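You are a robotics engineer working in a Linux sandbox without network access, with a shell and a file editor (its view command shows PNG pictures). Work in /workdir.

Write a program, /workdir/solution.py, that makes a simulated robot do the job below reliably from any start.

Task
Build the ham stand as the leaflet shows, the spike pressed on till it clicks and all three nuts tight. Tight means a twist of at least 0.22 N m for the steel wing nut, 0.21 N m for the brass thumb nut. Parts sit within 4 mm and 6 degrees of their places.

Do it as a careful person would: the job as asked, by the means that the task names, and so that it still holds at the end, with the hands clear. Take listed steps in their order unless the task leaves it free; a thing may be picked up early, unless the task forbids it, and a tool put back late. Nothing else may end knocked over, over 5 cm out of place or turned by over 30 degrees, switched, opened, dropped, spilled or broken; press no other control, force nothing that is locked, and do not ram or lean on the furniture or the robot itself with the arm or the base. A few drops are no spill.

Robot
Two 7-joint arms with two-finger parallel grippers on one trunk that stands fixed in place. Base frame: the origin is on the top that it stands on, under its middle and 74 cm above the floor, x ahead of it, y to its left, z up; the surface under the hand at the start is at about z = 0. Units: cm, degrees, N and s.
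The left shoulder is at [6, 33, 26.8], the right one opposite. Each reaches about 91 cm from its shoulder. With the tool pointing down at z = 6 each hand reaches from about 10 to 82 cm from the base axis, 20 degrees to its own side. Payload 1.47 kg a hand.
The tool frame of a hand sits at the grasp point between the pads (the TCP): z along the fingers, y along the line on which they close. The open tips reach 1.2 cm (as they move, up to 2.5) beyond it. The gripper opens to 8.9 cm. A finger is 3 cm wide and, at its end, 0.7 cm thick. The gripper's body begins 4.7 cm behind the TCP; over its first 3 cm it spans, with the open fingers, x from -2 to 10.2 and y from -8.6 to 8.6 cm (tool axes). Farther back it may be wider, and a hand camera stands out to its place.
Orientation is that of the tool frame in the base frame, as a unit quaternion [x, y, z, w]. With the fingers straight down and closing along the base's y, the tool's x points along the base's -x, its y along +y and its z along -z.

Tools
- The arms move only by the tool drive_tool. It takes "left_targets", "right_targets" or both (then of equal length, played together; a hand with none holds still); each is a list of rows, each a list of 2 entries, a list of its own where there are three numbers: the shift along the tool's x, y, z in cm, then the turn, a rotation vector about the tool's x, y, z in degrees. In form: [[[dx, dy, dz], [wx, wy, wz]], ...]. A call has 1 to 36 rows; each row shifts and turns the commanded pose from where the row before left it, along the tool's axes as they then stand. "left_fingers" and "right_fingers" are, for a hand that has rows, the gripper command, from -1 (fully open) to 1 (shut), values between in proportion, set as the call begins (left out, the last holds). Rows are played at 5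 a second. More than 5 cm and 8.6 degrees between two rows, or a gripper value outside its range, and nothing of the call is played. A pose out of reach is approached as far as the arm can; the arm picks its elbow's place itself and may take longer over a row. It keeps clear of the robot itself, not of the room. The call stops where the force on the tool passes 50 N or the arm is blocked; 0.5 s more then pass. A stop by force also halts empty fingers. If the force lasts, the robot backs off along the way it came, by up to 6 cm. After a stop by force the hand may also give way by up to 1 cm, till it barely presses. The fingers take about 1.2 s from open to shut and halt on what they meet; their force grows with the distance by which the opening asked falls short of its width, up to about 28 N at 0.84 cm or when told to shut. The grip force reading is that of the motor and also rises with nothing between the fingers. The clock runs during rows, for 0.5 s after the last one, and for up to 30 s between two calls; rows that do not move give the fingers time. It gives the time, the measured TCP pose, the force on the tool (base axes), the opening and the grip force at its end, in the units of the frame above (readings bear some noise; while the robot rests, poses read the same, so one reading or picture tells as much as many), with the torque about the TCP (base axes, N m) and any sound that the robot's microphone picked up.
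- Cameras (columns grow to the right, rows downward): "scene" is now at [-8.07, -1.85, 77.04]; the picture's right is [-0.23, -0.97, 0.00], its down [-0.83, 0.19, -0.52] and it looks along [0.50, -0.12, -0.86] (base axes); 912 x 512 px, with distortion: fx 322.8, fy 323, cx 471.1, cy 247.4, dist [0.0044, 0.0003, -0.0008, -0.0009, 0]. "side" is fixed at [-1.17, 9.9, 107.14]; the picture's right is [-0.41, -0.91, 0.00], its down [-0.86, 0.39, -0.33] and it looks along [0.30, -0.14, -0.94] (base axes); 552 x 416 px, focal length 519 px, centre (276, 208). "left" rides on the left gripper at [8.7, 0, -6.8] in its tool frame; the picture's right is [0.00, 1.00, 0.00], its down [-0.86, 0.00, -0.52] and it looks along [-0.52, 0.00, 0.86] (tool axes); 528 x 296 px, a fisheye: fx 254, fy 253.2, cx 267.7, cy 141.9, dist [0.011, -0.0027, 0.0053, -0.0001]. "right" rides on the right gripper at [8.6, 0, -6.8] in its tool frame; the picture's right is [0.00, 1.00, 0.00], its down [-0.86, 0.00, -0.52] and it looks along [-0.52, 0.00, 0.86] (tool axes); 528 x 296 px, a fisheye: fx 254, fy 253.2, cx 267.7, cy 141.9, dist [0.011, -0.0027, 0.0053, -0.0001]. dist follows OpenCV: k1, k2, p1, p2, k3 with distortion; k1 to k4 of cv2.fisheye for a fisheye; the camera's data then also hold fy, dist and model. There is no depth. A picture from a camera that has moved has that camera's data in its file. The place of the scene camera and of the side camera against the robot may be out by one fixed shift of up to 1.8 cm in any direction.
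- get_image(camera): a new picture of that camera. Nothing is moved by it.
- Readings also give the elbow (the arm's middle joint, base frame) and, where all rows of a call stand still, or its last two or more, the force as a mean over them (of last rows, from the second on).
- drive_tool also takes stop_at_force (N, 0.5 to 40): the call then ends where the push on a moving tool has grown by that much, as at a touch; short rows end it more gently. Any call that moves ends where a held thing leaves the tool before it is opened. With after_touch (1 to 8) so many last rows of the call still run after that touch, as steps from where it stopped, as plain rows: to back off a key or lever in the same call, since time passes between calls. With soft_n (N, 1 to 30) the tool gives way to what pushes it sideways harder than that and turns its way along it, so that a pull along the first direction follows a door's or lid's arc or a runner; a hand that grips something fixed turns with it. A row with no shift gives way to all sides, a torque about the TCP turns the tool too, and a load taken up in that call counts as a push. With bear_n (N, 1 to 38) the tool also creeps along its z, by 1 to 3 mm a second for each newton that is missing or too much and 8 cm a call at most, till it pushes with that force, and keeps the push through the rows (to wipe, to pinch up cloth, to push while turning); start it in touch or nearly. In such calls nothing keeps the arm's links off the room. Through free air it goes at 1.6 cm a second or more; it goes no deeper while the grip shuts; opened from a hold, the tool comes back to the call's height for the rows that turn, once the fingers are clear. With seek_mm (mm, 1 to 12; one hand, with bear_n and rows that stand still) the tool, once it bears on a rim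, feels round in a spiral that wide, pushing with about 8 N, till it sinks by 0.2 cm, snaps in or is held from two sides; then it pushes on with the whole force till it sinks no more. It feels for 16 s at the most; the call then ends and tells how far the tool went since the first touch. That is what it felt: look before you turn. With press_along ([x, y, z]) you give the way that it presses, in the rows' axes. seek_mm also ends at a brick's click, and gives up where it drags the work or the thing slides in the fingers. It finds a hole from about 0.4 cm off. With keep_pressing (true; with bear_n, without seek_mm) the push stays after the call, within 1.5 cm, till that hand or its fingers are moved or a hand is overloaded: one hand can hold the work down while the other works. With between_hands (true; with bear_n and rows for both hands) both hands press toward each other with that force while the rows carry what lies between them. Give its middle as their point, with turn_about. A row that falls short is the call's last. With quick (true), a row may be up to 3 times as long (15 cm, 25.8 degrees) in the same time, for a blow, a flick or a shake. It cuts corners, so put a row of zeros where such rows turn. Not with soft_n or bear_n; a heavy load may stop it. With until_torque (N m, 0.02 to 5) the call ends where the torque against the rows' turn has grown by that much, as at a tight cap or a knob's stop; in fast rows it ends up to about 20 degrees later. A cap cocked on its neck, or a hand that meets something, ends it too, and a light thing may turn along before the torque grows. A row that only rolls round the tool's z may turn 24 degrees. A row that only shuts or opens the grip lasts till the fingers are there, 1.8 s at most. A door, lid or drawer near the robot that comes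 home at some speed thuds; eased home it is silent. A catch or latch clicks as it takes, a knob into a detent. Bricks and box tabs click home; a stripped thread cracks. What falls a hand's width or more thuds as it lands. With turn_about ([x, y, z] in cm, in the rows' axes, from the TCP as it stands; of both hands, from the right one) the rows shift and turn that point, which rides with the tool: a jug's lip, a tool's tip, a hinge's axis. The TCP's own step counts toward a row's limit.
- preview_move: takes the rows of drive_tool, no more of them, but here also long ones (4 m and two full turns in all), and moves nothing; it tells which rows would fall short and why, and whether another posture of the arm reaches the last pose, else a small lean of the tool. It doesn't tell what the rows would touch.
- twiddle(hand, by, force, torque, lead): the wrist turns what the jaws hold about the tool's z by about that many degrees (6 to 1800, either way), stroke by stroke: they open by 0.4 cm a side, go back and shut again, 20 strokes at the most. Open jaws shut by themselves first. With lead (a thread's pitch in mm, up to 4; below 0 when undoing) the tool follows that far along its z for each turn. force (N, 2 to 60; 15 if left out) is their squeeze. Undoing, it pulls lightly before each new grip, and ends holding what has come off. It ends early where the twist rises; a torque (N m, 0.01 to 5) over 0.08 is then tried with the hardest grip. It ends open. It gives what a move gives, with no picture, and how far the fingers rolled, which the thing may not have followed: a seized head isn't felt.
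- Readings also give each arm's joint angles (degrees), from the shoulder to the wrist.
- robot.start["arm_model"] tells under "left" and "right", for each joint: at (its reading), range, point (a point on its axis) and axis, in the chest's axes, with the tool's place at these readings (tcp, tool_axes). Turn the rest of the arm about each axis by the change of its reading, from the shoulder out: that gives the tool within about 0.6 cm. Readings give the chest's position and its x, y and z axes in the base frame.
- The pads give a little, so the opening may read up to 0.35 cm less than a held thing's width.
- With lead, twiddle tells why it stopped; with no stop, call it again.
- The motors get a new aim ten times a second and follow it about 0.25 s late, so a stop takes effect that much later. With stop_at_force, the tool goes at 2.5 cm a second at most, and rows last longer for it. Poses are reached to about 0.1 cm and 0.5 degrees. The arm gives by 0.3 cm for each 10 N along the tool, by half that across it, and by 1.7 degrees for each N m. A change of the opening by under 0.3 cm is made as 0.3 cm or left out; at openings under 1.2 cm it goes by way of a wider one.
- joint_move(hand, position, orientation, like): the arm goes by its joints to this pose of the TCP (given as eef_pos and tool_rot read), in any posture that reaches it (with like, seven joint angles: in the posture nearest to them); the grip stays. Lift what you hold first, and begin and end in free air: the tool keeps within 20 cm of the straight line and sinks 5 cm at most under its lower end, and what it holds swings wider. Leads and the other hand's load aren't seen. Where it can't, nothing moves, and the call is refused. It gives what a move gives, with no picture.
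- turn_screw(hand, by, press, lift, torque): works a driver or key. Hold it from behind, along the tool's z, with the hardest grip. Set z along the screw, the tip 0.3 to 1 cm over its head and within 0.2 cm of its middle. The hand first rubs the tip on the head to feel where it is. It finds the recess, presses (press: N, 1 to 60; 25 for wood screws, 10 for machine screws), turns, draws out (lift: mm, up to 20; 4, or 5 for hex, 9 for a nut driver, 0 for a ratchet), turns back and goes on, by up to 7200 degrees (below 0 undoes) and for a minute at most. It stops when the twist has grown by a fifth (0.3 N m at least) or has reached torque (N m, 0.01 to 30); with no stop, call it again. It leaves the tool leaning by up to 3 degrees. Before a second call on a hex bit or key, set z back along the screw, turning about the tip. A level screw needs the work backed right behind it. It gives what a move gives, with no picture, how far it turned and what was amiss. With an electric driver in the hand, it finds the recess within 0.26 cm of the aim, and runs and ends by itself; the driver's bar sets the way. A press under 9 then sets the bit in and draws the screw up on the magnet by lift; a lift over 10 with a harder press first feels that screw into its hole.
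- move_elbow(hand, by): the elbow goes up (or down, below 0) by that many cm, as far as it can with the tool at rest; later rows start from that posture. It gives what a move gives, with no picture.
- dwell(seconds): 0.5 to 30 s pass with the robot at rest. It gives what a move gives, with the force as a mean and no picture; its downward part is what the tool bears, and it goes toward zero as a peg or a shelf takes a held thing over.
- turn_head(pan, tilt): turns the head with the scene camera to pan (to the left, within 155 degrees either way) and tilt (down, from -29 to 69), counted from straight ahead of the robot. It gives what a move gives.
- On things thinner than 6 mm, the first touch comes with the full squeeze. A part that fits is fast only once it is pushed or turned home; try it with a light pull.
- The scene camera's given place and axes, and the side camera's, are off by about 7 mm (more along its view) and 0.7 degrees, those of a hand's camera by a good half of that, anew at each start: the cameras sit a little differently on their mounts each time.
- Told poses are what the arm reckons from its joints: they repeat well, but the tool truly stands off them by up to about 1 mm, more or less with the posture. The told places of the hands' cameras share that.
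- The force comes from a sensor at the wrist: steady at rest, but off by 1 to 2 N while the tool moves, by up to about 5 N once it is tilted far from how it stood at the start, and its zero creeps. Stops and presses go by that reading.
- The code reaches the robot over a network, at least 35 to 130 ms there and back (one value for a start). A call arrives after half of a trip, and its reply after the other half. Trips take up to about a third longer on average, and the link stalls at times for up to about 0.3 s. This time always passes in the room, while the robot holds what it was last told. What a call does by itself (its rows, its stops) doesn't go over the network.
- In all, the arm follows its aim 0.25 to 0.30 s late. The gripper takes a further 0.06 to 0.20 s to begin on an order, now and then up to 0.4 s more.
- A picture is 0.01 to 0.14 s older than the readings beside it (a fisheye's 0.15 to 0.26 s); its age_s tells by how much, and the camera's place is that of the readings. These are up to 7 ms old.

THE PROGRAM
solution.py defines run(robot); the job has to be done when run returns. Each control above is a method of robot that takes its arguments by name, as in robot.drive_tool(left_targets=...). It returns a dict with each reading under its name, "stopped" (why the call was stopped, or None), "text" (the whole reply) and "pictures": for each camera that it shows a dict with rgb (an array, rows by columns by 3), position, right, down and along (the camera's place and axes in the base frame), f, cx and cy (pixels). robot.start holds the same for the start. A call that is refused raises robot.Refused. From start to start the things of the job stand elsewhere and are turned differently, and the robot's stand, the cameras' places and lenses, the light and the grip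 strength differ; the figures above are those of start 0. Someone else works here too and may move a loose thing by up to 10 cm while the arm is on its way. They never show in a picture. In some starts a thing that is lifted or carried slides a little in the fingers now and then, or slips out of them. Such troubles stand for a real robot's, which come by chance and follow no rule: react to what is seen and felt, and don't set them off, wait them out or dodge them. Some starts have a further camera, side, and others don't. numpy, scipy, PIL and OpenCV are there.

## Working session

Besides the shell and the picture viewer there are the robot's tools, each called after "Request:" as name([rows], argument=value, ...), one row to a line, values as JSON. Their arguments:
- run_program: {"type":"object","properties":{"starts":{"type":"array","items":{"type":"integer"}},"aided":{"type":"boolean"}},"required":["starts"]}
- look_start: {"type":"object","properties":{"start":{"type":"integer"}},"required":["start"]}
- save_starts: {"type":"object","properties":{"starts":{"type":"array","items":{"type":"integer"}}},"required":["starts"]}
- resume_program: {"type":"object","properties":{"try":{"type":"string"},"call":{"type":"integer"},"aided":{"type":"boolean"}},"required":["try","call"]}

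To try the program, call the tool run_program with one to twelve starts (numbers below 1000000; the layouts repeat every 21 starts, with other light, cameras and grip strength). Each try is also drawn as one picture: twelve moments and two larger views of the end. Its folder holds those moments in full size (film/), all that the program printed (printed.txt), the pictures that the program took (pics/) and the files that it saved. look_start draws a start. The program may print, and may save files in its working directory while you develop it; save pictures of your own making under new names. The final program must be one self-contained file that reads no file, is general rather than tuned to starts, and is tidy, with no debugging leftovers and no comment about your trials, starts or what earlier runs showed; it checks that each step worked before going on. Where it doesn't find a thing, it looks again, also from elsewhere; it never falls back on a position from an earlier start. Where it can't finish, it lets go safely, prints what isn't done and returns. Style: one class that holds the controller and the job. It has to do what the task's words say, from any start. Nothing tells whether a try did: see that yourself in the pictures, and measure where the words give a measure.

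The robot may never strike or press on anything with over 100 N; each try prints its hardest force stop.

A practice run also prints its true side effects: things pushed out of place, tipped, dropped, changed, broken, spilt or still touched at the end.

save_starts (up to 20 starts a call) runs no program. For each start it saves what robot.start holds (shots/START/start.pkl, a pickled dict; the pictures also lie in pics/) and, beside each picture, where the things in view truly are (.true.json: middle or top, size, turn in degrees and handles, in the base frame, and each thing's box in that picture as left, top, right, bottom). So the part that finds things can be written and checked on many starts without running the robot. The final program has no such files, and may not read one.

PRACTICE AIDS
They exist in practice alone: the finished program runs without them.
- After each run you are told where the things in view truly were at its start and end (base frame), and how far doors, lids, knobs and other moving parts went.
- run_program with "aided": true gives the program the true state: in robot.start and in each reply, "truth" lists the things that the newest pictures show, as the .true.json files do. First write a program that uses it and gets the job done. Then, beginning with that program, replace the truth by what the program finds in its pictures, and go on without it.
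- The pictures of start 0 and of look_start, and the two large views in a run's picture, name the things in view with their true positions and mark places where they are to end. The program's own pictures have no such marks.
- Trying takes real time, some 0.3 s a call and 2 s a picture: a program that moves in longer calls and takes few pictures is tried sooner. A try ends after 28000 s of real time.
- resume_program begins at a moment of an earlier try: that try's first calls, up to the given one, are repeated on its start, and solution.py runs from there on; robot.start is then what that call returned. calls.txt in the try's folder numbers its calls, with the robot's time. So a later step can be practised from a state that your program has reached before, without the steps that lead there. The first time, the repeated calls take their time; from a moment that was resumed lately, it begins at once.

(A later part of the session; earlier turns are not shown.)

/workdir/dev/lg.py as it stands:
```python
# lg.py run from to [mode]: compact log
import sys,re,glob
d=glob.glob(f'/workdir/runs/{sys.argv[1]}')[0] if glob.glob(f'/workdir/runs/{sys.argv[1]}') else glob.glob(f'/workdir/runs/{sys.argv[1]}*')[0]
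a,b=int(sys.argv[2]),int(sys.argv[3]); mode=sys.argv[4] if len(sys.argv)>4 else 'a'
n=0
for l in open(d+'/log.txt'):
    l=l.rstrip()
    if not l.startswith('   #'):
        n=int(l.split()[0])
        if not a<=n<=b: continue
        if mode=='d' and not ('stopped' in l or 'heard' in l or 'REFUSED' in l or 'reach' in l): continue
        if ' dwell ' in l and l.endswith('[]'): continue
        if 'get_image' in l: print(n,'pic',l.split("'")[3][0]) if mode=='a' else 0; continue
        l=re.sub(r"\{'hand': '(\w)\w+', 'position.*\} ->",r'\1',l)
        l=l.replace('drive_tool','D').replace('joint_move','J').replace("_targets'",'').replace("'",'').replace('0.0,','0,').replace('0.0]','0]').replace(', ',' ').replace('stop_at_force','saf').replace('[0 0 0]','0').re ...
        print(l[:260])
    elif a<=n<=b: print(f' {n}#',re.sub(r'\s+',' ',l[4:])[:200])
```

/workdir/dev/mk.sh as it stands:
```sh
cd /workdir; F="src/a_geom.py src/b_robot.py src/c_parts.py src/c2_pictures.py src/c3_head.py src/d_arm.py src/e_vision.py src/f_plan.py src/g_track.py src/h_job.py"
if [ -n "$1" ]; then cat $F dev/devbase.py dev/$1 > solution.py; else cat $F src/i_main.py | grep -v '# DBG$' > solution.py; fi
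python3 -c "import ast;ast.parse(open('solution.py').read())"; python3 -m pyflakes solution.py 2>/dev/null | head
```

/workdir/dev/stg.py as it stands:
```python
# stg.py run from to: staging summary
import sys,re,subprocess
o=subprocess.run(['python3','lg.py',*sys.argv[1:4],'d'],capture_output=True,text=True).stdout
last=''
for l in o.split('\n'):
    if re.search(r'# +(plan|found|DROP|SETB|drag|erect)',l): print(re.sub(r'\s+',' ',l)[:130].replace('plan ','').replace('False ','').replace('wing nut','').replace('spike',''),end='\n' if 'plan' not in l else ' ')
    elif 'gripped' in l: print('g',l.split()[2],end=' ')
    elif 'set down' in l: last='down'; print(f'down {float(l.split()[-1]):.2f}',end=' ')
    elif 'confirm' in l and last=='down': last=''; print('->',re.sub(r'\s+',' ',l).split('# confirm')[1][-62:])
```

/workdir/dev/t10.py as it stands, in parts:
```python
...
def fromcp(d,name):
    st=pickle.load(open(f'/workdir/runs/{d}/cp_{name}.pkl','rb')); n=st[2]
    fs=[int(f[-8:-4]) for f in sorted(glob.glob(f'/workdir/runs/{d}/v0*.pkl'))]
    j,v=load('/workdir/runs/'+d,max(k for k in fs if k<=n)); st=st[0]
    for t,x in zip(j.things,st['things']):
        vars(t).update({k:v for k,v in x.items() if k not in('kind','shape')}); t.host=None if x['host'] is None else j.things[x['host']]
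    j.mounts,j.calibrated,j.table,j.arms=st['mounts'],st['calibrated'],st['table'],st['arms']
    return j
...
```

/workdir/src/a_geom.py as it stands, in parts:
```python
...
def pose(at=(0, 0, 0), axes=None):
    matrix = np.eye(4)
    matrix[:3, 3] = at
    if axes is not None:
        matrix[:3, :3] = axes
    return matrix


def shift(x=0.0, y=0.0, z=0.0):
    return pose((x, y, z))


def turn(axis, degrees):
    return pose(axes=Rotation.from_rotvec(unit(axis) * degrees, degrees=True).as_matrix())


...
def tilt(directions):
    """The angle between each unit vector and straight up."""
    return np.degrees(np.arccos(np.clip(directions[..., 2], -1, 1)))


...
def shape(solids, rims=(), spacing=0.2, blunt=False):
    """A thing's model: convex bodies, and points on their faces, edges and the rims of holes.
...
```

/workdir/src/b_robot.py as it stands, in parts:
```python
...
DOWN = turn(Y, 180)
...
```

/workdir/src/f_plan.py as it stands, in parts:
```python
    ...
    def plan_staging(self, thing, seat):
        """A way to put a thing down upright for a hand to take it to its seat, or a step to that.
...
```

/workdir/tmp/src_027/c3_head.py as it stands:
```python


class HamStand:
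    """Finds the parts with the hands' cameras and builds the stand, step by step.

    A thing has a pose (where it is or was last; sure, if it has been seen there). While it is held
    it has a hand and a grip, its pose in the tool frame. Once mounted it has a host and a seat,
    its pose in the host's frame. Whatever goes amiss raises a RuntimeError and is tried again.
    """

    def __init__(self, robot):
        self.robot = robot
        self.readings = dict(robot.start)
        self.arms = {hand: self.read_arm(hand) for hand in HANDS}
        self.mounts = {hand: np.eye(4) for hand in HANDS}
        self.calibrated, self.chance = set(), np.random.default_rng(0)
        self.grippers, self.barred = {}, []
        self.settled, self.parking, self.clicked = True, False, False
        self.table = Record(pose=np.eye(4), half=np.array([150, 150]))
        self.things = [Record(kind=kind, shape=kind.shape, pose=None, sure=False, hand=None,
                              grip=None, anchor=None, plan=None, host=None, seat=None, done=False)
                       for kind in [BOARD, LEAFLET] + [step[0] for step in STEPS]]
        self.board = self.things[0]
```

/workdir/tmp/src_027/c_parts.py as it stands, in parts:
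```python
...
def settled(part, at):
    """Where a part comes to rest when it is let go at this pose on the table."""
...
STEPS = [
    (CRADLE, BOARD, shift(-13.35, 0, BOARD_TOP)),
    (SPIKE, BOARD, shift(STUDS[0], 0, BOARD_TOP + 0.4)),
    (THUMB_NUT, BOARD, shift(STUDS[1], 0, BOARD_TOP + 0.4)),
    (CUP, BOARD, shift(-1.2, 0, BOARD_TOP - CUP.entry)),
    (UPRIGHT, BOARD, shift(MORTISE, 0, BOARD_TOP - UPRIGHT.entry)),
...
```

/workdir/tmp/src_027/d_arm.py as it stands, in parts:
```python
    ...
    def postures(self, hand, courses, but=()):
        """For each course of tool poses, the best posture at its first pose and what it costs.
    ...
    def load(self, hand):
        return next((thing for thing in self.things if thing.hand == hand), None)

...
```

```bash
cd /workdir/dev; sed -i 's/if not l.startswith(.   #.):/if l[:1].isdigit():/; s/    elif a<=n<=b: print/    elif a<=n<=b and l.startswith("   #"): print/' lg.py; for r in 25 26 28 32 33; do echo; echo == $r; n=$(grep -o 'cp done10 call [0-9]*' ../runs/028_start$r/log.txt | awk '{print $4}'); [ -n "$n" ] && python3 stg.py 028_start$r $n 9999 | cut -c1-190 | head -22; done
```

```text
== 25
 1001#  left 9.2 4.18 [57.64 56.36 0.36] 25.0 g 4.2  1022# DROP  [57.71 56.31 5.24]
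 1022# SETBACK the  has left the fingers
 1037# found  0.73 [61.06 53.05 0.79] [ 0.85 -0. -0.52] -0.0
 1037#  right 5.9 2.33 [ 40.8 -32. 0.86] 90.0 g 2.33 down -0.01 -> ing nut 0.58 [0.87 1. ] [-0.03 -0.11 -0. ] [-2.48 -0.32 -0.01]
 1065#  right 3.8 2.33 [ 42. -33.2 0.86] 90.0 g 2.33  1078#  right 0.4 2.33 [ 42. -33.2 0.86] 90.0 down -0.13 -> g nut 0.56 [0.93 1. ] [ 0.05 -0.07 0.01] [ -2.55 -0.78 -18.97]
 1088#  right 5.8 2.33 [ 43.2 -32. 0.86] 90.0 g 1.36  1101#  right 0.9 2.33 [ 43.2 -32. 0.86] 90.0 down 0.40 ->  wing nut 0.50 [0.94 1. ] [-0.35 -0.27 0. ] [-0.27 0.03 0.03]
 1125# found  0.73 [ 41.61 -32.04 0.87] [ 0.95 -0.31 0. ] 0.0
 1125#  right 4.1 2.33 [ 42. -30.8 0.86] 90.0 g 2.33  1136# DROP  [ 42.82 -32.1 3.42]
 1136# SETBACK the  has left the fingers
 1151# found  0.74 [ 41.11 -33.1 0.86] [0.95 0.32 0. ] 0.0
 1151#  right 4.1 2.33 [ 42. -33.2 0.86] 90.0 g 2.33 down 0.09 -> ing nut 0.70 [0.67 1. ] [ 0.08 0.01 -0.01] [ 0.28 -0.08 18.99]
 1174#  right 5.9 2.33 [ 48.8 -44. 0.86] 90.0 g 1.8  1187#  right 8.3 2.33 [ 49.16 -43.16 1.07] 90.0 down -0.08 ->  nut 0.66 [0.88 1. ] [ 0.71 -0.14 -0.02] [ 26.71 -14.29 18.66]
 1211# found  0.79 [ 50.35 -44.44 0.88] [ 0.95 -0.32 0. ] 0.0
 1211#  right 4.1 2.33 [ 50.84 -44.84 0.86] 90.0 g 2.33 down 0.08 -> ng nut 0.77 [0.66 1. ] [-0.04 -0.02 -0.04] [ 0.21 0.04 -18.99]
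 1234#  right 5.6 2.33 [ 49.16 -43.16 0.86] 90.0 g 1.84  1248#  right 0.2 2.33 [ 49.16 -43.16 0.86] 90.0 down -0.11 -> ing nut 0.58 [0.92 1. ] [ 0.91 0.23 -0.03] [28.52 -8.69 18.59]
 1273# found  0.79 [ 50.25 -44.17 0.86] [ 0.95 -0.32 -0. ] 0.0
 1273#  right 4.1 2.33 [ 50.84 -43.16 0.86] 90.0 g 2.33 down 0.04 -> g nut 0.68 [0.72 1. ] [ 0.08 -0.1 -0.02] [ -1.04 -0.22 -18.98]
 1297#  right 5.2 2.33 [ 56.8 -56. 0.86] 90.0 g 2.33  1311# DROP  [ 56.77 -55.62 5.83]
 1311# SETBACK the  has left the fingers
 1325# found  0.75 [ 63.09 -56.2 0.86] [ 0.95 -0.31 -0. ] 0.0

== 26
 1050#  left 11.0 4.18 [50. 20.51 0.36] 25.0 g 4.22  1071# DROP  [42.17 20.36 25.3 ]
 1071# SETBACK the  has left the fingers
 1087# found  0.78 [48.46 24.7 0.76] [0.95 0.32 0. ] -0.1
 1087#  right 15.5 4.18 [ 41.64 -52.36 0.36] 25.0 g 4.22  1104# SETBACK the right arm was stopped: it found no way
 1106#  right 6.3 4.18 [ 34. -56.41 0.29] 20.0  1108# SETBACK the right arm was stopped: it found no way
 1110#  right 6.4 4.18 [ 38. -48.41 0.29] 20.0  1112# SETBACK the right arm was stopped: it found no way
 1114#  right 6.6 4.18 [ 49.71 -52.29 0.29] 20.0  1116# SETBACK the right arm was stopped: it found no way
 1118#  right 6.7 4.18 [ 54. -48.41 0.29] 20.0  1120# SETBACK the right arm was stopped: it found no way
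 1122#  right 6.8 4.18 [ 37.71 -60.29 0.29] 20.0 down -0.18 -> ing nut 0.86 [0.73 1. ] [-0.12 -0.09 -0.02] [ 0.02 0.02 -0.39]
 1133#  right True 0.8 1.72 [ 22.45 -22.83 24.47] 0.0 g 1.66  1164#  left 4.8 2.33 [44.8 24. 0.86] 90.0 g 2.26 down -0.09 -> wing nut 0.62 [0.88 1. ] [ 0.04 -0.46 -0.01] [-4.69 0.2 19.04]
 1187#  left 3.9 2.33 [46. 22.8 0.86] 90.0  1193# SETBACK the  lies otherwise than it seemed
 1194#  left 5.8 2.33 [46.84 23.16 0.86] 90.0  1199# SETBACK the  lies otherwise than it seemed
 1200#  left 6.4 2.33 [44.8 24. 0.86] 90.0 g 1.33  1214#  left 1.5 2.33 [46. 25.2 0.86] 90.0 down -0.04 -> g nut 0.55 [0.88 1. ] [-0.11 -0.46 -0.01] [ 0.07 -0.01 -19.01]
 1238# found  0.76 [45.98 23.6 0.78] [0.95 0.32 0. ] -0.1
 1238#  left 4.7 2.33 [47.2 24. 0.86] 90.0  1243# SETBACK the  lies otherwise than it seemed
 1244#  left 6.0 2.33 [51.2 24. 0.86] 90.0 g 1.33  1257#  left 8.0 2.33 [46. 25.2 1.36] 90.0 down 0.11 -> ing nut 0.78 [0.83 1. ] [ 0.19 -0.53 0. ] [ -1.69 -0.51 -19. ]
 1281# found  0.67 [45.79 23.54 0.71] [0.95 0.3 0. ] -0.2
 1281#  left 5.0 2.33 [46. 25.2 0.86] 90.0 g 2.26  1292# DROP  [45.76 24.6 3.79]
 1292# SETBACK the  has left the fingers
 1308# found  0.76 [45.71 23.63 0.77] [0.95 0.31 0. ] -0.1
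 1308#  left 5.0 2.33 [46. 25.2 0.86] 90.0 g 2.29 down -0.08 -> ing nut 0.64 [0.92 1. ] [-0.34 -0.02 -0.01] [-0.91 0.06 19.05]
 1331#  left 4.2 2.33 [38.84 36.84 0.86] 90.0 g 2.33 down -0.04 ->  wing nut 0.65 [0.66 1. ] [-0.28 0.32 0. ] [-1.45 0.19 0.04]

== 28
 1215#  left 8.7 4.18 [57.64 56.36 0.36] 25.0 g 4.21  1235# DROP  [17.61 10.7 6.83]
 1235# SETBACK the  has left the fingers
 1252# found  0.67 [15.52 10.29 0.78] [0.95 0.32 0. ] -0.1
 1252#  right 5.9 2.33 [ 44.8 -28. 0.86] 90.0 g 2.2 down 0.22 ->  wing nut 0.70 [0.9 1. ] [ 0.03 -0.25 0.01] [-7.37 0.27 18.99]
 1279#  right 3.9 2.33 [ 46.84 -28.84 0.86] 90.0 g 2.32 down 0.16 ->  wing nut 0.90 [0.93 1. ] [ 0.2 0.2 -0.01] [ 0.34 0. 19. ]
 1302#  right 3.9 2.33 [ 45.16 -28.84 0.86] 90.0 g 2.29 down -0.11 -> wing nut 0.94 [0.94 1. ] [ 0.49 -0.44 0.01] [ 4.72 -0.19 19. ]
 1325#  right 4.2 2.33 [ 52.8 -40. 0.86] 90.0 g 2.32 down -0.01 ->  wing nut 0.89 [0.93 1. ] [ 0.01 -0.45 0. ] [-0.28 0.03 19.01]
 1348#  right 8.6 4.18 [ 46. -24.41 0.29] 20.0 g 4.21 down -0.05 -> ing nut 0.84 [0.69 1. ] [ 0.03 -0.06 -0.01] [ 0.01 -0.06 2.28]
 1372#  right True 0.7 1.72 [ 31.44 -12.42 24.57] 0.0 g 1.68  1401#  right 3.9 2.33 [ 54. -41.2 0.86] 90.0 g 2.32  1419# SETBACK the  has shifted in the fingers
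 1420#  right 0.4 2.33 [ 54. -41.2 0.86] 90.0 down -0.05 -> g nut 0.62 [0.94 1. ] [-0.06 -0.03 -0. ] [ -0.41 -0.13 -18.98]
 1430#  right 5.6 2.33 [ 55.2 -40. 0.86] 90.0 g 1.36  1443#  right 0.9 2.33 [ 55.2 -40. 0.86] 90.0 down 0.22 -> wing nut 0.63 [0.88 1. ] [-0.44 -0.02 -0.01] [-2.69 0.35 0.01]
 1467# found  0.82 [ 53.55 -40.27 0.83] [ 0.95 -0.32 -0. ] -0.0
 1467#  right 4.1 2.33 [ 54. -38.8 0.86] 90.0 g 2.32  1483# DROP  [ 53.95 -38.83 5.87]
 1483# SETBACK the  has left the fingers
 1498# found  0.70 [ 53.37 -34.23 0.83] [ 0.86 -0. -0.51] 0.0
 1498#  right 3.8 4.18 [ 58. -34.8 0.86] 90.0 g 4.21 down -0.04 -> wing nut 0.84 [0.94 1. ] [-0.26 -0.07 -0.01] [-0.86 0.13 -0. ]
 1523#  right 4.1 2.33 [ 46. -42.8 0.86] 90.0 g 2.32  1536#  right 0.8 2.33 [ 46. -42.8 0.86] 90.0 down -0.04 ->  wing nut 0.61 [0.74 1. ] [-0.22 0.05 0.01] [-0.94 0.11 0.02]
 1546#  right 3.9 2.33 [ 40.8 -48. 0.86] 90.0 g 2.35  1559#  right 0.2 2.33 [ 40.8 -48. 0.86] 90.0 down -0.03 ->  wing nut 0.73 [0.84 1. ] [-0.81 0.39 0.01] [ 1.12 0.15 -0.03]
 1569#  right 3.8 2.33 [ 42. -49.2 0.86] 90.0 g 2.32  1583#  right 8.1 2.33 [ 37.15 -48.84 0.86] 90.0 down 0.14 ->  wing nut 0.67 [0.8 1. ] [-0.32 0.33 0.01] [ 2.41 0.36 -0.02]
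 1593#  right 4.0 2.33 [ 33.16 -52.84 0.86] 90.0 g 2.32  1606#  right 0.3 2.33 [ 37.16 -56.84 0.86] 90.0 down -0.01 -> wing nut 0.57 [0.87 1. ] [-0.31 0.24 -0.02] [ -0.01 0. -19.04]
 1616#  right 4.1 2.33 [ 28.8 -56. 0.86] 90.0 g 2.32 down -0.02 ->  wing nut 0.51 [0.92 1. ] [-0. 0.03 0. ] [ -1.5 -0.47 -18.99]
 1639#  right 6.2 2.33 [ 26. -57.2 0.86] 90.0 g 1.33  1652#  right 0.9 2.33 [ 26. -57.2 0.86] 90.0 down 0.24 ->  wing nut 0.57 [0.9 1. ] [-0.5 0.42 0.01] [-0.16 0.03 18.98]

== 32

== 33
 1233#  right 8.2 4.18 [34.36 23.64 0.36] 25.0 g 4.19 down 0.00 ->  wing nut 0.82 [0.7 1. ] [ 0.06 -0.1 0.01] [ 0.01 -0.01 0.45]
 1258#  right True 0.7 1.72 [ 20.94 -17.38 24.53] 0.0 g 1.68  1276# DROP  [ 20.91 -17.29 28.18]
 1276# SETBACK the  has left the fingers
 1360#  right 8.1 4.18 [ 57.64 -60.36 0.36] 25.0 g 4.19 down -0.03 ->  wing nut 0.81 [0.78 1. ] [-0.05 -0.15 -0.01] [0.03 0.06 0.74]
 1467#  right True 0.7 1.72 [ 20.94 -17.38 24.53] 0.0 g 1.68  1516# SETBACK the  has shifted in the fingers
 1595#  right 8.0 1.72 [ 57.69 -60.31 0.32] 22.0 down -0.37 -> wing nut 0.71 [0.75 1. ] [ 0.24 0.28 -0.01] [ 0.01 0.02 13.66]
 1672#  right True 0.7 1.72 [ 20.98 -17.31 24.52] 0.0 g 1.68  1734# SETBACK the  does not go onto its seat
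 1821#  right 0.0 1.72 [ 58. -60. 0.] 0.0 down 0.14 -> wing nut 0.68 [0.69 1. ] [ 0.03 0.07 -0. ] [-0.02 -0.03 20.28]
 1909#  right True 0.7 1.72 [ 20.94 -17.27 24.47] 0.0 g 1.68  1971# SETBACK the  does not go onto its seat
 2049#  right 0.0 1.72 [ 58. -60. 0.] 0.0 down -0.03 ->  wing nut 0.77 [0.73 1. ] [-0.09 0.12 0.01] [0.02 0.03 9.26]
 2153#  right 3.5 4.18 [ 42. -60. 0.] 0.0 
```

```bash
cd /workdir/dev; for r in 26 29 33 34; do echo; echo == $r; a=$(grep -o 'cp done0 call [0-9]*' ../runs/028_start$r/log.txt | awk '{print $4}'); b=$(grep -o 'cp done1 call [0-9]*' ../runs/028_start$r/log.txt | awk '{print $4}'); python3 stg.py 028_start$r $a $b | cut -c1-170 | head -14; done
```

```text
== 26
 138#  left 1.9 1.6 [56.87 26.87 0.8 ] 90.0 g 1.55 down -0.09 ->  spike 0.59 [0.95 1. ] [-0.18 -0. -0.01] [ 0.33 0.01 -0. ]
 162#  left 1.5 1.6 [59.13 26.87 0.8 ] 90.0 g 1.55 down -0.05 ->  spike 0.62 [1. 1.] [-0.07 -0.08 -0.01] [-0.01 0.02 0. ]
 185#  left 1.5 1.6 [59.13 29.13 0.8 ] 90.0 g 1.55  200# DROP  [59.32 28.19 5.82]
 200# SETBACK the  has left the fingers
 217# found  0.77 [57.7 27.2 0.62] [ 0.94 0. -0.35] -0.1
 217#  left 2.7 1.6 [56.87 26.87 0.92] 95.0 g 1.59 down -0.05 ->  spike 0.62 [0.95 1. ] [-0.07 0.05 -0.01] [-1.02 -0.03 0. ]
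 240#  left 9.7 1.6 [26.55 24. 0.27] 20.0 g 1.59 down -0.24 ->  spike 0.58 [1. 1.] [0.22 0.01 0. ] [ 0.03 0. -0. ]
 265#  right True 0.7 1.6 [26.42 6.38 3.46] 0.0 g 1.55  304# brass thumb nut left 4.2 3.06 [46. 44. 0.] 0.0 

== 29
 126#  left 2.1 1.6 [54. 54.4 0.8] 90.0 g 1.61 down -0.11 ->  spike 0.75 [0.99 1. ] [ 0.15 -0.13 -0.01] [ 0.06 0.01 -0. ]
 152#  left 1.5 1.6 [55.6 56. 0.8] 90.0 g 1.56 down 0.13 ->  spike 0.66 [0.95 1. ] [-0.08 -0.09 -0.02] [-1.64 -0.03 0. ]
 175#  left 1.5 1.6 [54. 57.6 0.8] 90.0 g 1.56 down -0.02 ->  spike 0.75 [0.88 1. ] [-0.21 0.07 -0.02] [-0.35 -0.03 0. ]
 198#  left 1.5 1.6 [52.4 56. 0.8] 90.0 g 1.61 down 0.18 ->  spike 0.68 [0.93 1. ] [-0.11 -0.05 -0. ] [-1.03 -0. -0. ]
 222#  left 8.9 1.6 [38. 60.55 0.27] 20.0 g 1.56 down -0.06 ->  spike 0.60 [1. 1.] [-0.05 0.04 0. ] [ 0.03 -0.01 -0. ]
 246#  left True 0.7 1.6 [50.23 26.21 3.45] 0.0 g 1.61  280# brass thumb nut left 2.7 3.06 [54. 56. 0.] 0.0 

== 33
 106#  left 2.5 1.6 [52.87 34.87 0.8 ] 90.0 g 1.6 down 0.02 ->  spike 0.72 [1. 1.] [-0.17 0.09 -0. ] [ 0.43 0. -0. ]
 132#  left 10.2 1.6 [50.39 16.39 0.27] 20.0 g 1.6 down -0.14 ->  spike 0.78 [1. 1.] [ 0.07 0.03 -0. ] [-0.02 0.03 -0. ]
 157#  right True 0.7 1.6 [17.78 11.78 3.53] 0.0 g 1.57  179# DROP  [17.87 12.04 10.15]
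 179# SETBACK the  has left the fingers
 198# found  0.72 [18.25 16.03 3.74] [ 0.94 0. -0.34] 3.0
 198#  left 9.0 3.2 [59.6 20. 0.8] 90.0 g 3.2 down 0.17 ->  spike 0.75 [0.99 1. ] [-0.04 -0.12 -0.01] [ 0.64 -0. -0. ]
 223#  left 1.5 1.6 [59.13 18.87 0.8 ] 90.0 g 1.6  234# DROP  [59.43 19.63 5.62]
 234# SETBACK the  has left the fingers
 250# found  0.72 [57.92 19.58 0.76] [ 1. -0. 0.] -0.0
 250#  left 1.5 1.6 [59.13 18.87 0.8 ] 90.0 g 1.57 down 0.00 ->  spike 0.74 [1. 1.] [ 0.08 0.04 -0.01] [-0.14 -0.01 0. ]
 274#  left 1.7 1.6 [59.13 29.13 0.8 ] 90.0 g 1.57 down 0.04 ->  spike 0.74 [0.74 1. ] [ 0.07 -0.05 -0.02] [ 0.77 -0.01 -0. ]
 297#  left 1.7 1.6 [59.13 34.87 0.8 ] 90.0 g 1.57 down -0.00 ->  spike 0.83 [1. 1.] [ 0.11 0.02 -0.01] [-0.54 -0.01 -0. ]
 320#  left 1.5 1.6 [56.87 37.13 0.8 ] 90.0 g 1.57 down 0.06 ->  spike 0.70 [0.86 1. ] [-0.12 -0.11 -0.01] [-0.3 -0.04 0. ]
 344#  left 1.7 1.6 [59.13 45.13 0.8 ] 90.0 g 1.57 down 0.04 ->  spike 0.89 [0.83 1. ] [-0.06 0.06 -0.02] [ 1.27 -0.03 -0. ]

== 34
 165#  right 11.8 1.6 [50. 31.45 0.27] 20.0  176# SETBACK the  is no longer where it was
 195# found  0.74 [11.22 6.69 0.75] [1. 0. 0.] -0.1
 195#  right 1.8 1.6 [15.6 8. 0.8] 90.0 g 1.6 down -0.03 ->  spike 0.85 [0.83 1. ] [ 0.05 0.22 -0.01] [0.08 0.04 0. ]
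 221#  right 1.5 1.6 [15.6 8. 0.8] 90.0 g 1.57 down -0.02 ->  spike 0.80 [0.88 1. ] [ 0.02 0.14 -0.02] [ 0.14 -0.03 0. ]
 244#  right 1.6 1.6 [18. 9.6 0.8] 90.0 g 1.57 down -0.03 ->  spike 0.71 [0.88 1. ] [-0.11 0.02 -0.03] [-0.4 -0.05 -0. ]
 267#  right 1.5 1.6 [18. 9.6 0.8] 90.0 g 1.57 down -0.01 ->  spike 0.80 [0.87 1. ] [0. 0.01 0. ] [-0.06 0.02 -0. ]
 290#  left 9.8 1.6 [54.39 12.39 0.27] 20.0 g 1.57 down -0.28 ->  spike 0.63 [1. 1.] [0.1 0.13 0. ] [ 0. -0.01 -0. ]
 317#  left True 0.7 1.6 [28.55 -9.53 3.52] 0.0 g 1.57  349# brass thumb nut left True 0.3 3.06 [ 28.4 -16.92 3.52] 0.0 
```

```bash
cd /workdir/dev; cat t10.py | head -30; cat ed.py; cat t32.py | head -50
```

```text
from ov import *
def fromcp(d,name):
    st=pickle.load(open(f'/workdir/runs/{d}/cp_{name}.pkl','rb')); n=st[2]
    fs=[int(f[-8:-4]) for f in sorted(glob.glob(f'/workdir/runs/{d}/v0*.pkl'))]
    j,v=load('/workdir/runs/'+d,max(k for k in fs if k<=n)); st=st[0]
    for t,x in zip(j.things,st['things']):
        vars(t).update({k:v for k,v in x.items() if k not in('kind','shape')}); t.host=None if x['host'] is None else j.things[x['host']]
    j.mounts,j.calibrated,j.table,j.arms=st['mounts'],st['calibrated'],st['table'],st['arms']
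    return j
if __name__=='__main__':
    j=fromcp('023_start3','done0'); th=j.things[3]; th.pose=shift(42,44); seat=j.board.pose@STEPS[1][2]; print(seat[:3,3])
    for hand in HANDS:
      for yaw in range(0,360,30):
        tool=seat@turn(Z,yaw)@shift(z=0.35+fingertip(1.6))@DOWN
        things=j.obstacles([th]); fixed=[t for t in things if t.host or t is j.board]
        c,q=j.postures(hand,np.array([[shift(z=3.4)@tool,tool,tool@shift(z=-7)]]),[th])[::-1]
        print(hand,yaw,'room',j.room(j.hand_shape(3.2),tool[None],fixed,1),j.room(j.hand_shape(3.2),tool[None],things,1),'pillar',j.pillar_room(tool[None]),'post',c)
def sub(p,a,b,n=1):
    p='/workdir/src/'+p; s=open(p).read(); assert s.count(a)>=1,(p,a); assert n!=1 or s.count(a)==1,(p,a,s.count(a)); open(p,'w').write(s.replace(a,b))
def between(p,a,b,new):
    p='/workdir/src/'+p; s=open(p).read(); i=s.index(a); k=s.index(b,i) if b else len(s); open(p,'w').write(s[:i]+new+s[k:])
A,B,C,P,H3,D,V,F,G,H='a_geom.py b_robot.py c_parts.py c2_pictures.py c3_head.py d_arm.py e_vision.py f_plan.py g_track.py h_job.py'.split()
# random drops, planned offline: t32.py seed count [kinds]
from off import *
cv2.setNumThreads(1)
def chain(j,th,S,limit=7):
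    o=''
    for k in range(limit):
        up=tilt(th.pose[:3,2])<3; p=j.plan_seating(th,S) if up else None
        if p: return o+f'S{p.cost:.0f}'
        if th.kind is UPRIGHT and abs(th.pose[2,0])>.8:
            p=j.plan_erecting(th)
            if p: o+='e'; th.pose=settled(th.kind,p.goal); continue
        p=j.plan_staging(th,S)
        if not p:
            p=j.plan_dragging(th)
            if not p: return o+'!NONE'
            th.pose=pose(p.way*.6)@th.pose; o+=f'd{(p.way@j.board.pose[:3,:3])[:2].round()} '
            if abs(carry(inverse(j.board.pose),th.pose[None,:3,3])[0,1])>7.5 or abs(carry(inverse(j.board.pose),th.pose[None,:3,3])[0,0])>21: th.pose=shift(z=-j.height(th.shape,th.pose))@th.pose
            continue
        th.staged.append(p.frame); th.pose=settled(th.kind,p.goal); o+=f'{p.cost:.0f}>{tilt(th.pose[:3,2]):.0f} '
    return o+'!LOOP'
if __name__=='__main__':
  rng=np.random.default_rng(int(sys.argv[1])); cache={}
  steps=[int(k) for k in sys.argv[3].split(',')] if len(sys.argv)>3 else range(13)
  for it in range(int(sys.argv[2])):
    n=int(rng.integers(12)); step=int(rng.choice(steps)); j=offline(survey_dir(n)); truemap(j,survey_truth(n))
    if n not in cache: j.find_table([replay(j,f) for f in sorted(glob.glob(survey_dir(n)+'/sv_*.pkl'))]); cache[n]=j.table
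    j.table=cache[n]
    for k,(kind,hk,seat) in enumerate(STEPS[:step+1]):
        host=next(t for t in j.things if t.kind is hk); th=next(t for t in j.things if t.kind is kind and t.host is None); S=host.pose@seat
        if k<step: th.pose=S; th.host=host
    others=j.obstacles([th])
    while True:
        c=th.pose[:3,3]+rng.uniform(0,1.2)*(S[:3,3]-th.pose[:3,3]); c=c+rng.normal(size=3)*5; r=rng.integers(len(kind.rests))
        at=shift(*c[:2])@turn(Z,rng.uniform(0,360))@kind.rests[r]; loc=carry(inverse(j.board.pose),c[None])[0]
        on=abs(loc[0])<20.5 and abs(loc[1])<7
        if on: at=shift(z=BOARD_TOP+.01)@at
        if j.room(th.shape,at[None],others,1)[0]>0 and j.pillar_room(np.array([pose(c*(1,1,0)+Z*200)]))[0]>0 and min(np.linalg.norm(c[:2]-p) for p in [(0,0),(7,33),(7,-33)])>6+th.shape.radius: break
    th.pose=squared(kind,at); gap=j.room(th.shape,at[None],[t for t in others if not(on and t is j.board)],9)[0]; t0=time.time(); p0=th.pose
    res=chain(j,th,S)
    if '!' in res or res.count('>')>2 or 'd' in res or time.time()-t0>25 or os.environ.get('ALL'): print(f"{it} L{n} {step}{kind.name[:3]} rest{r} {'on' if on else 'off'} {loc[:2].round(1)} gap{gap:.1f} {time.time()-t0:.0f}s {res}",flush=True)
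    if '!' in res: th.pose=p0; pickle.dump(([t.pose for t in j.things],n,step),open(f'/workdir/tmp/fail_{sys.argv[1]}_{it}.pkl','wb'))
```

```bash
cd /workdir/dev; bash mk.sh x1.py; cat > t35.py <<'E'
from t10 import *
j=fromcp('028_start29','done0')
for t in j.things: t.pose=None
hand='left'; sh=j.arms[hand].shoulder
for L,z in ((65,3.2),(50,3),(30,2.5)):
    print('lean',L,'rows: reach; cols: heading of tool z rel. to outward -180..135; camera up | camera down')
    for r in range(18,80,7):
        o=''
        for roll in (0,180):
            T=np.array([pose(sh*(1,1,0))@turn(Z,-10)@shift(r,0,z)@turn(Z,h)@turn(Y,-L)@DOWN@turn(Z,180+roll) for h in range(-180,180,30)])
            if roll==0: assert T[0][2,0]>0
            q,c=j.postures(hand,np.stack([shift(z=5)@T,T,T@shift(z=-7)],axis=1))
            o+=' '.join(f'{x:4.1f}' if np.isfinite(x) else '   .' for x in c)+' | '
            if L>30: break
        print(r,o)
E
python3 t35.py
```

```text
lean 65 rows: reach; cols: heading of tool z rel. to outward -180..135; camera up | camera down
18  2.3  2.0  2.2  6.7    .    .    .    .    .    .  2.2  2.0 | 
25  1.9  1.2  1.2  2.2  6.1    .    .    .    .  2.2  1.3  1.2 | 
32  1.8  2.0  1.6  1.2  3.5    .    .    .  2.8  2.0  1.6  2.0 | 
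39  3.0  1.6  1.2  1.5  2.3  6.6    .    .  2.3  1.5  1.2  1.6 | 
46    .    .  1.3  1.2  1.7  2.8    .  2.8  1.7  1.2  1.3    . | 
53    .    .    .  0.6  1.2  1.9  2.8  1.9  1.2  0.6    .    . | 
60    .    .    .  0.0  0.6  1.6  1.9  1.6  0.6  0.0    .    . | 
67    .    .    .    .  0.0  1.2  1.3  1.2  0.0    .    .    . | 
74    .    .    .    .  0.0  0.5  1.7  0.5  0.0    .    .    . | 
lean 50 rows: reach; cols: heading of tool z rel. to outward -180..135; camera up | camera down
18    .    .  5.7  6.6    .    .    .    .    .  6.4  5.7    . | 
25  2.8  2.2  2.2  2.4  5.2    .    .    .  5.9  2.4  2.2  2.2 | 
32  2.3  1.3  1.7  1.7  1.8  9.9    .    .  1.8  1.7  1.7  1.3 | 
39  2.2  1.8  1.1  1.3  1.4  2.1    .  2.1  1.4  1.3  1.1  1.8 | 
46    .  1.5  1.2  0.8  0.9  1.7  1.4  1.7  0.9  0.8  1.2  1.5 | 
53    .    .  0.7  0.2  0.3  1.1  0.4  1.1  0.3  0.2  0.7    . | 
60    .    .    .  0.0  0.0  0.3  0.0  0.3  0.0  0.0    .    . | 
67    .    .    .  0.0  0.0  0.0  0.0  0.0  0.0  0.0    .    . | 
74    .    .    .    .  0.0  0.0  0.0  0.0  0.0    .    .    . | 
lean 30 rows: reach; cols: heading of tool z rel. to outward -180..135; camera up | camera down
18  5.2  3.0  1.9  4.0  8.7    .    .    .  8.3  3.8  1.9  3.0 |  0.7  0.8  1.3  4.0    .    .    .    .  9.0  3.8  1.3  0.8 | 
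25  5.4  4.9  1.7  1.0  4.3    .    .    .  1.9  1.0  1.7  4.9 |  0.0  0.0  0.2  1.0  4.4    .    .    .  1.9  1.0  0.2  0.0 | 
32  5.7  2.2  1.4  0.6  0.9  4.9    .  2.0  0.9  0.6  1.4  2.2 |  0.0  0.0  0.0  0.0  0.9  6.1    .  2.0  0.9  0.0  0.0  0.0 | 
39  2.6  1.9  1.1  0.2  0.0  0.7  1.8  0.7  0.0  0.2  1.1  1.9 |  0.0  0.0  0.0  0.0  0.0  0.7    .  0.7  0.0  0.0  0.0  0.0 | 
46  2.4  1.5  0.8  0.0  0.0  0.0  0.7  0.0  0.0  0.0  0.8  1.5 |  0.0  0.0  0.0  0.0  0.0  0.0    .  0.0  0.0  0.0  0.0  0.0 | 
53  2.9  1.3  0.4  0.0  0.0  0.0  0.0  0.0  0.0  0.0  0.4  1.3 |  0.0  0.0  0.0  0.0  0.0  0.0  0.5  0.0  0.0  0.0  0.0  0.0 | 
60    .    .  0.0  0.0  0.0  0.0  0.0  0.0  0.0  0.0  0.0    . |    .    .  0.0  0.0  0.0  0.0  0.5  0.0  0.0  0.0  0.0    . | 
67    .    .    .  0.0  0.0  0.0  0.0  0.0  0.0  0.0    .    . |    .    .    .  0.0  0.0  0.0  0.7  0.0  0.0  0.0    .    . | 
74    .    .    .    .  0.0  0.0  0.0  0.0  0.0    .    .    . |    .    .    .    .  0.0  0.0  1.5  0.0  0.0    .    .    . | 
```

```bash
cd /workdir/dev; cat > t36.py <<'E'
from t10 import *
import time
d,n,ix,step=sys.argv[1],int(sys.argv[2]),int(sys.argv[3]),int(sys.argv[4])
j,v=load('/workdir/runs/'+d,n); th=j.things[ix]; th.hand=None
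th.pose=settled(th.kind,th.pose); print(th.pose[:3,2:].T)
kind,hk,seat=STEPS[step]; S=next(t for t in j.things if t.kind is hk).pose@seat
oc=j.cheapest
def ch(hand,thing,tools,costs,*w):
    r=oc(hand,thing,tools,costs,*w); print('  cheapest',hand,tools.shape[:2],'in',np.isfinite(costs).any(axis=1).sum(),'out',np.isfinite(r[0]).sum(),'loaded',w[2]); return r
j.cheapest=ch
op=j.plan
def pl(*a,**k):
    print('plan',len(a[3]),[round(tilt(s[1][:3,2])) for s in a[3]]); r=op(*a,**k); print('->',r and round(r.cost,1))
    pl.n+=1
    if pl.n>1: sys.exit()
    return r
pl.n=0; j.plan=pl
j.plan_staging(th,S)
E
ls ../runs/028_start29/v01[5-9]*; python3 t36.py 028_start29 175 3 1
```

```text
../runs/028_start29/v0152.pkl
../runs/028_start29/v0157.pkl
../runs/028_start29/v0160.pkl
../runs/028_start29/v0165.pkl
../runs/028_start29/v0169.pkl
../runs/028_start29/v0175.pkl
../runs/028_start29/v0180.pkl
../runs/028_start29/v0183.pkl
../runs/028_start29/v0188.pkl
../runs/028_start29/v0192.pkl
../runs/028_start29/v0198.pkl
[[-1.    0.    0.  ]
 [55.56 56.13  0.8 ]]
plan 1 [0]
  cheapest left (8, 12) in 8 out 4 loaded True
  cheapest right (8, 12) in 8 out 0 loaded True
-> 0.7
  cheapest left (904, 2) in 904 out 716 loaded False
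plan 18 [0, 5, 10, 15, 20, 20, 15, 10, 5, 0, 5, 10, 15, 20, 20, 15, 10, 5]
  cheapest left (2, 12) in 2 out 2 loaded False
  cheapest left (2, 904) in 2 out 2 loaded True
  cheapest right (2, 12) in 2 out 0 loaded False
  cheapest right (2, 904) in 0 out 0 loaded True
-> 9.4
```

```bash
cd /workdir/dev; cat t34.py ov.py | cut -c1-260; for r in 27 28 30 32 33; do echo == $r; grep -n -A1 -E '# (DROP|found|SETBACK|gone)' ../runs/028_start$r/log.txt | grep -v '^--' | awk '/# /{m=$0; sub(/^[0-9]+[:-] +# /,"",m); printf "%s", substr(m,1,70); next} {split($1,a,"-"); print " @" a[2]}' | grep -E -A3 'DROP (spike|spacer)' | cut -c1-170 | head -9; done
```

```text
# t34.py run kind x,y,z far|close views...
from ov import *
cv2.setNumThreads(1)
def go(d,name,c,far,ns):
    d='/workdir/runs/'+d; j,_=load(d,ns[-1]); th=next(t for t in j.things if t.kind.name==name and not t.done); th.sure=False; c=np.array(c)
    for t in j.things:
        if t is not th and t.pose is not None: t.sure=True
    V=[replay(j,f'{d}/v{n:04d}.pkl') for n in ns]; t0=time.time()
    S=sorted(j.sightings(th,V,TABLE_AREA if far else (c[:2]-16,c[:2]+16),7 if far else 9),key=lambda s:-s[0]); out=[]; seen=[]
    for m,at in S:
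        if any(err(th.kind,at,b)[0]<1 and err(th.kind,at,b)[1]<20 for b in seen): continue
        seen.append(at); out.append(f"{m:.2f} d{np.linalg.norm(carry(at,th.shape.middle[None])[0]-c):.1f} t{tilt(at[:3,2]):.0f} h{j.height(th.shape,at):.1f}")
    print(d[-7:],'far' if far else 'close',f'{time.time()-t0:.0f}s',' | '.join(out[:4]),flush=True)
if __name__=='__main__':
  if sys.argv[1]=='a':
    go('027_start16','spike',(29.8,53.9,1.6),0,(179,182,185,189))
    go('027_start16','spike',(29.8,53.9,1.6),1,(192,195,199,202,205,209,212,215,218,222))
    go('027_start16','spike',(29.8,53.9,1.6),1,(260,263,266,271,274,277,280,283,287))
    go('027_start20','spike',(36.3,42.8,.8),0,[int(f[-8:-4]) for f in sorted(glob.glob('/workdir/runs/027_start20/v*.pkl')) if 183<int(f[-8:-4])<=197])
  else:
    go('027_start18','spike',(24.8,-4.1,4.7),0,(321,325,328,331))
    go('027_start18','spike',(24.8,-4.1,4.7),1,[int(f[-8:-4]) for f in sorted(glob.glob('/workdir/runs/027_start18/v*.pkl')) if 331<int(f[-8:-4])<=366])
# ov.py out cols scale crop(y0,y1,x0,x1 in the turned picture)|- draw(0/1) run n1 n2 ...
from off import *
def load(d,n):
    p,rd,st=pickle.load(open(f'{d}/v{int(n):04d}.pkl','rb'))
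    j=offline('/workdir/runs/006_start0')
    for t,x in zip(j.things,st['things']):
        vars(t).update({k:v for k,v in x.items() if k not in('kind','shape')}); t.host=None if x['host'] is None else j.things[x['host']]
    j.mounts,j.calibrated,j.table,j.arms=st['mounts'],st['calibrated'],st['table'],st['arms']
    j.robot.p=p; j.readings.update(rd); j.settled=True
    return j,j.look(min(HANDS,key=lambda h:np.linalg.norm(np.array(rd[h+'_eef_pos'])-p['position'])))
def draw(j,v,sc,things=None,on=True):
    im=cv2.resize(np.ascontiguousarray(v.lens['rgb'][...,::-1]),None,fx=sc,fy=sc,interpolation=cv2.INTER_CUBIC)
    for t in (things or j.things) if on else ():
        if t.pose is None: continue
        at=j.tool(t.hand)@t.grip if t.hand else t.pose
        c=j.open_edges(v,t,at)
        for u in j.project(v,carry(at,t.shape.points[c])) if len(c) else (): cv2.circle(im,tuple(((u+.5)*sc-.5).round().astype(int)),0 if sc<2.5 else 1,(0,0,255) if t.hand else (0,255,0),-1)
    return np.ascontiguousarray(im[::-1,::-1])
def sheet(ims,cols,out):
    while len(ims)%cols: ims.append(np.zeros_like(ims[0]))
    cv2.imwrite(out,np.vstack([np.hstack(ims[i:i+cols]) for i in range(0,len(ims),cols)]))
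if __name__=='__main__':
    out,cols,sc,crop,on,d=sys.argv[1:7]; sc=float(sc); ims=[]
    d=glob.glob(f'/workdir/runs/{d}*')[0]
    for n in sys.argv[7:]:
        j,v=load(d,n); im=draw(j,v,sc,on=on=='1')
        if crop!='-': y0,y1,x0,x1=[int(a*sc) for a in eval(crop)]; im=np.ascontiguousarray(im[y0:y1,x0:x1])
        cv2.putText(im,n,(5,20),0,0.6,(0,255,255),2); ims.append(im)
    sheet(ims,int(cols),'/workdir/tmp/'+out)
== 27
found saddle 0.86 [40.2  -5.16  1.56] [-0. -0.  1.] 0.1found brace 0.79 [ 22.45 -53.63   4.53] [0. 0. 1.] -0.0found drip cup 0.79 [28.3  28.02  1.68] [-0.01  0.    1.  ] 
found spike 0.57 [21.74  2.51  5.18] [-0.01 -0.    1.  ] 3.6 @174
SETBACK no spike is to be seen @265
SETBACK no spike is to be seen @357
== 28
found cradle 0.78 [40.78 -9.58  2.28] [ 0. -0.  1.] -0.0plan cradle right True 0.3 4.96 [27.17 13.3   3.1 ] 0.0DROP spike [27.15 16.49  6.94]SETBACK the spike has left th
found spike 0.48 [27.25 16.51  5.24] [-0.02 -0.    1.  ] 3.6 @209
found spike 0.42 [27.4  16.94  5.49] [-0.04  0.05  1.  ] 3.8 @255
found spike 0.27 [43.88 17.28  4.65] [0.02 0.   1.  ] 3.0 @270
--
found saddle 0.72 [38.58 10.47  1.47] [-0. -0.  1.] -0.0plan saddle left False 5.3 6.0 [50. 48.  0.] 0.0DROP spacer [17.77  1.41  6.12]SETBACK the spacer has left the fin
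found spacer 0.70 [17.97  1.58  2.2 ] [-0.  0.  1.] -0.0plan spacer left True 1.5 1.8 [ 31.49 -12.44  19.36] 0.0SETBACK the left arm was stopped: it found no way @1038
DROP clamp bar [27.08 -9.61 28.92]SETBACK the clamp bar has left the fingers @1098
found clamp bar 0.68 [26.46 -3.41  4.5 ] [-1.    0.    0.08] 3.1drag left [-2.5  0.   0. ] [[-0.18 -0.18 -0.97]found clamp bar 0.66 [24.28 -4.38  4.56] [ 1.    0.   -0.08
== 30
found cradle 0.66 [25.2  -0.48  5.38] [-0.  0.  1.] 3.1plan cradle left True 0.0 4.96 [25.24 -0.42  3.09] 0.0DROP spike [25.09  2.77  6.89]SETBACK the spike has left the 
found spike 0.66 [25.14  2.78  5.25] [-0.01 -0.    1.  ] 3.6plan spike left True 0.7 1.6 [25.18  2.78  3.49] 0.0DROP brass thumb nut [ 34.5  -10.67   6.04]SETBACK the bra
found brass thumb nut 0.83 [37.82 -9.78  0.94] [-0. -0. -1.] 0.0plan brass thumb nut right False 9.5 3.06 [ 57.37 -60.63   1.9 ] 100.0SETBACK the brass thumb nut is no lo
found brass thumb nut 0.78 [ 45.76 -24.05   1.24] [-0.    0.67  0.74] plan brass thumb nut right False 5.4 3.06 [41.94 -3.94  0.08] 5.0DROP drip cup [ 25.55 -12.84   8.65
--
found upright 0.87 [ 40.37 -46.08  12.26] [ 0. -0.  1.] 0.1plan upright right True 1.2 2.8 [ 25.9  -26.17   1.31] 0.0DROP spacer [ 21.69 -26.47  28.12]SETBACK the spacer 
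SETBACK the spacer does not go onto its seat @985
SETBACK the spacer does not go onto its seat @1243
SETBACK the spacer does not go onto its seat @1477
== 32
found cradle 0.69 [28.5  19.67  6.07] [0.14 0.   0.99] 3.0plan cradle right False 2.0 4.96 [ 54. -44.   0.] 0.0DROP spike [47.57 43.94  5.87]SETBACK the spike has left th
found spike 0.77 [45.68 41.79  0.76] [1. 0. 0.] -0.0plan spike left False 1.6 1.6 [46.  42.4  0.8] 90.0DROP brass thumb nut [28.85 15.27  6.91]SETBACK the brass thumb nut
found brass thumb nut 0.79 [28.81 15.14  5.13] [-0. -0.  1.] 4.2plan brass thumb nut right True 0.3 3.06 [28.88 15.28  3.48] 0.0DROP drip cup [29.08  6.73  8.89]SETBACK t
found drip cup 0.71 [29.05  6.62  4.74] [-0.    0.01  1.  ] 3.1plan drip cup right True 0.7 5.5 [28.62  7.14  1.08] 0.0SETBACK no clear way for the left arm @504
--
found saddle 0.80 [41.11 17.6   1.43] [-0. -0.  1.] -0.1plan saddle left False 3.8 3.4 [42. 48.  0.] 0.0DROP spacer [23.95 -6.74 28.21]SETBACK the spacer has left the fin
gone spacer [0.08 0.04 0.   0.  ] [1. 1. 0. 0.] @748
found spacer 0.73 [ 39.87 -29.29   2.22] [0. 0. 1.] 0.0 @794
SETBACK the spacer does not go onto its seat @910
== 33
found saddle 0.84 [42.83  1.52  1.55] [ 0. -0.  1.] 0.1found drip cup 0.78 [40.23 24.83  1.56] [ 0.01 -0.    1.  ] -0.1found brace 0.78 [ 21.57 -46.24   4.53] [ 0. -0.  1
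found spike 0.72 [18.25 16.03  3.74] [ 0.94  0.   -0.34] 3.0plan spike left False 9.0 3.2 [59.6 20.   0.8] 90.0DROP spike [59.43 19.63  5.62]SETBACK the spike has left th
found spike 0.72 [57.92 19.58  0.76] [ 1. -0.  0.] -0.0plan spike left False 1.5 1.6 [59.13 18.87  0.8 ] 90.0DROP spike [59.12 47.64  5.81]SETBACK the spike has left the 
found spike 0.72 [57.06 47.61  0.75] [ 1. -0.  0.] -0.1plan spike left False 2.0 1.6 [59.13 50.87  0.8 ] 90.0DROP drip cup [11.22 -7.5   5.96]SETBACK the drip cup has lef
found drip cup 0.84 [  9.11 -10.71   2.7 ] [0.   1.   0.08] 0.1plan drip cup left False 11.1 3.38 [42.   24.93  1.45] 35.0DROP brace [9.97 1.76 6.04]SETBACK the brace has
found brace 0.75 [10.05  1.8   4.54] [-0. -0.  1.] -0.0drag right [-0.  -2.5  0. ] [[ 0.    0.   -1.  ]found brace 0.74 [7.51 9.65 2.72] [ 1.  0. -0.] -0.1plan brace left
--
found saddle 0.84 [41.31 -2.    1.45] [ 0. -0.  1.] -0.0plan saddle left True 0.7 3.4 [ 25.12 -16.42  18.06] 0.0DROP spacer [26.34 16.64  6.13]SETBACK the spacer has left
found spacer 0.78 [26.63 13.47  0.81] [ 1. -0.  0.] -0.1plan spacer right True 1.7 1.8 [ 21.   -17.38  19.27] 0.0DROP spacer [ 28.61 -45.69   3.38]SETBACK the spacer has 
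```

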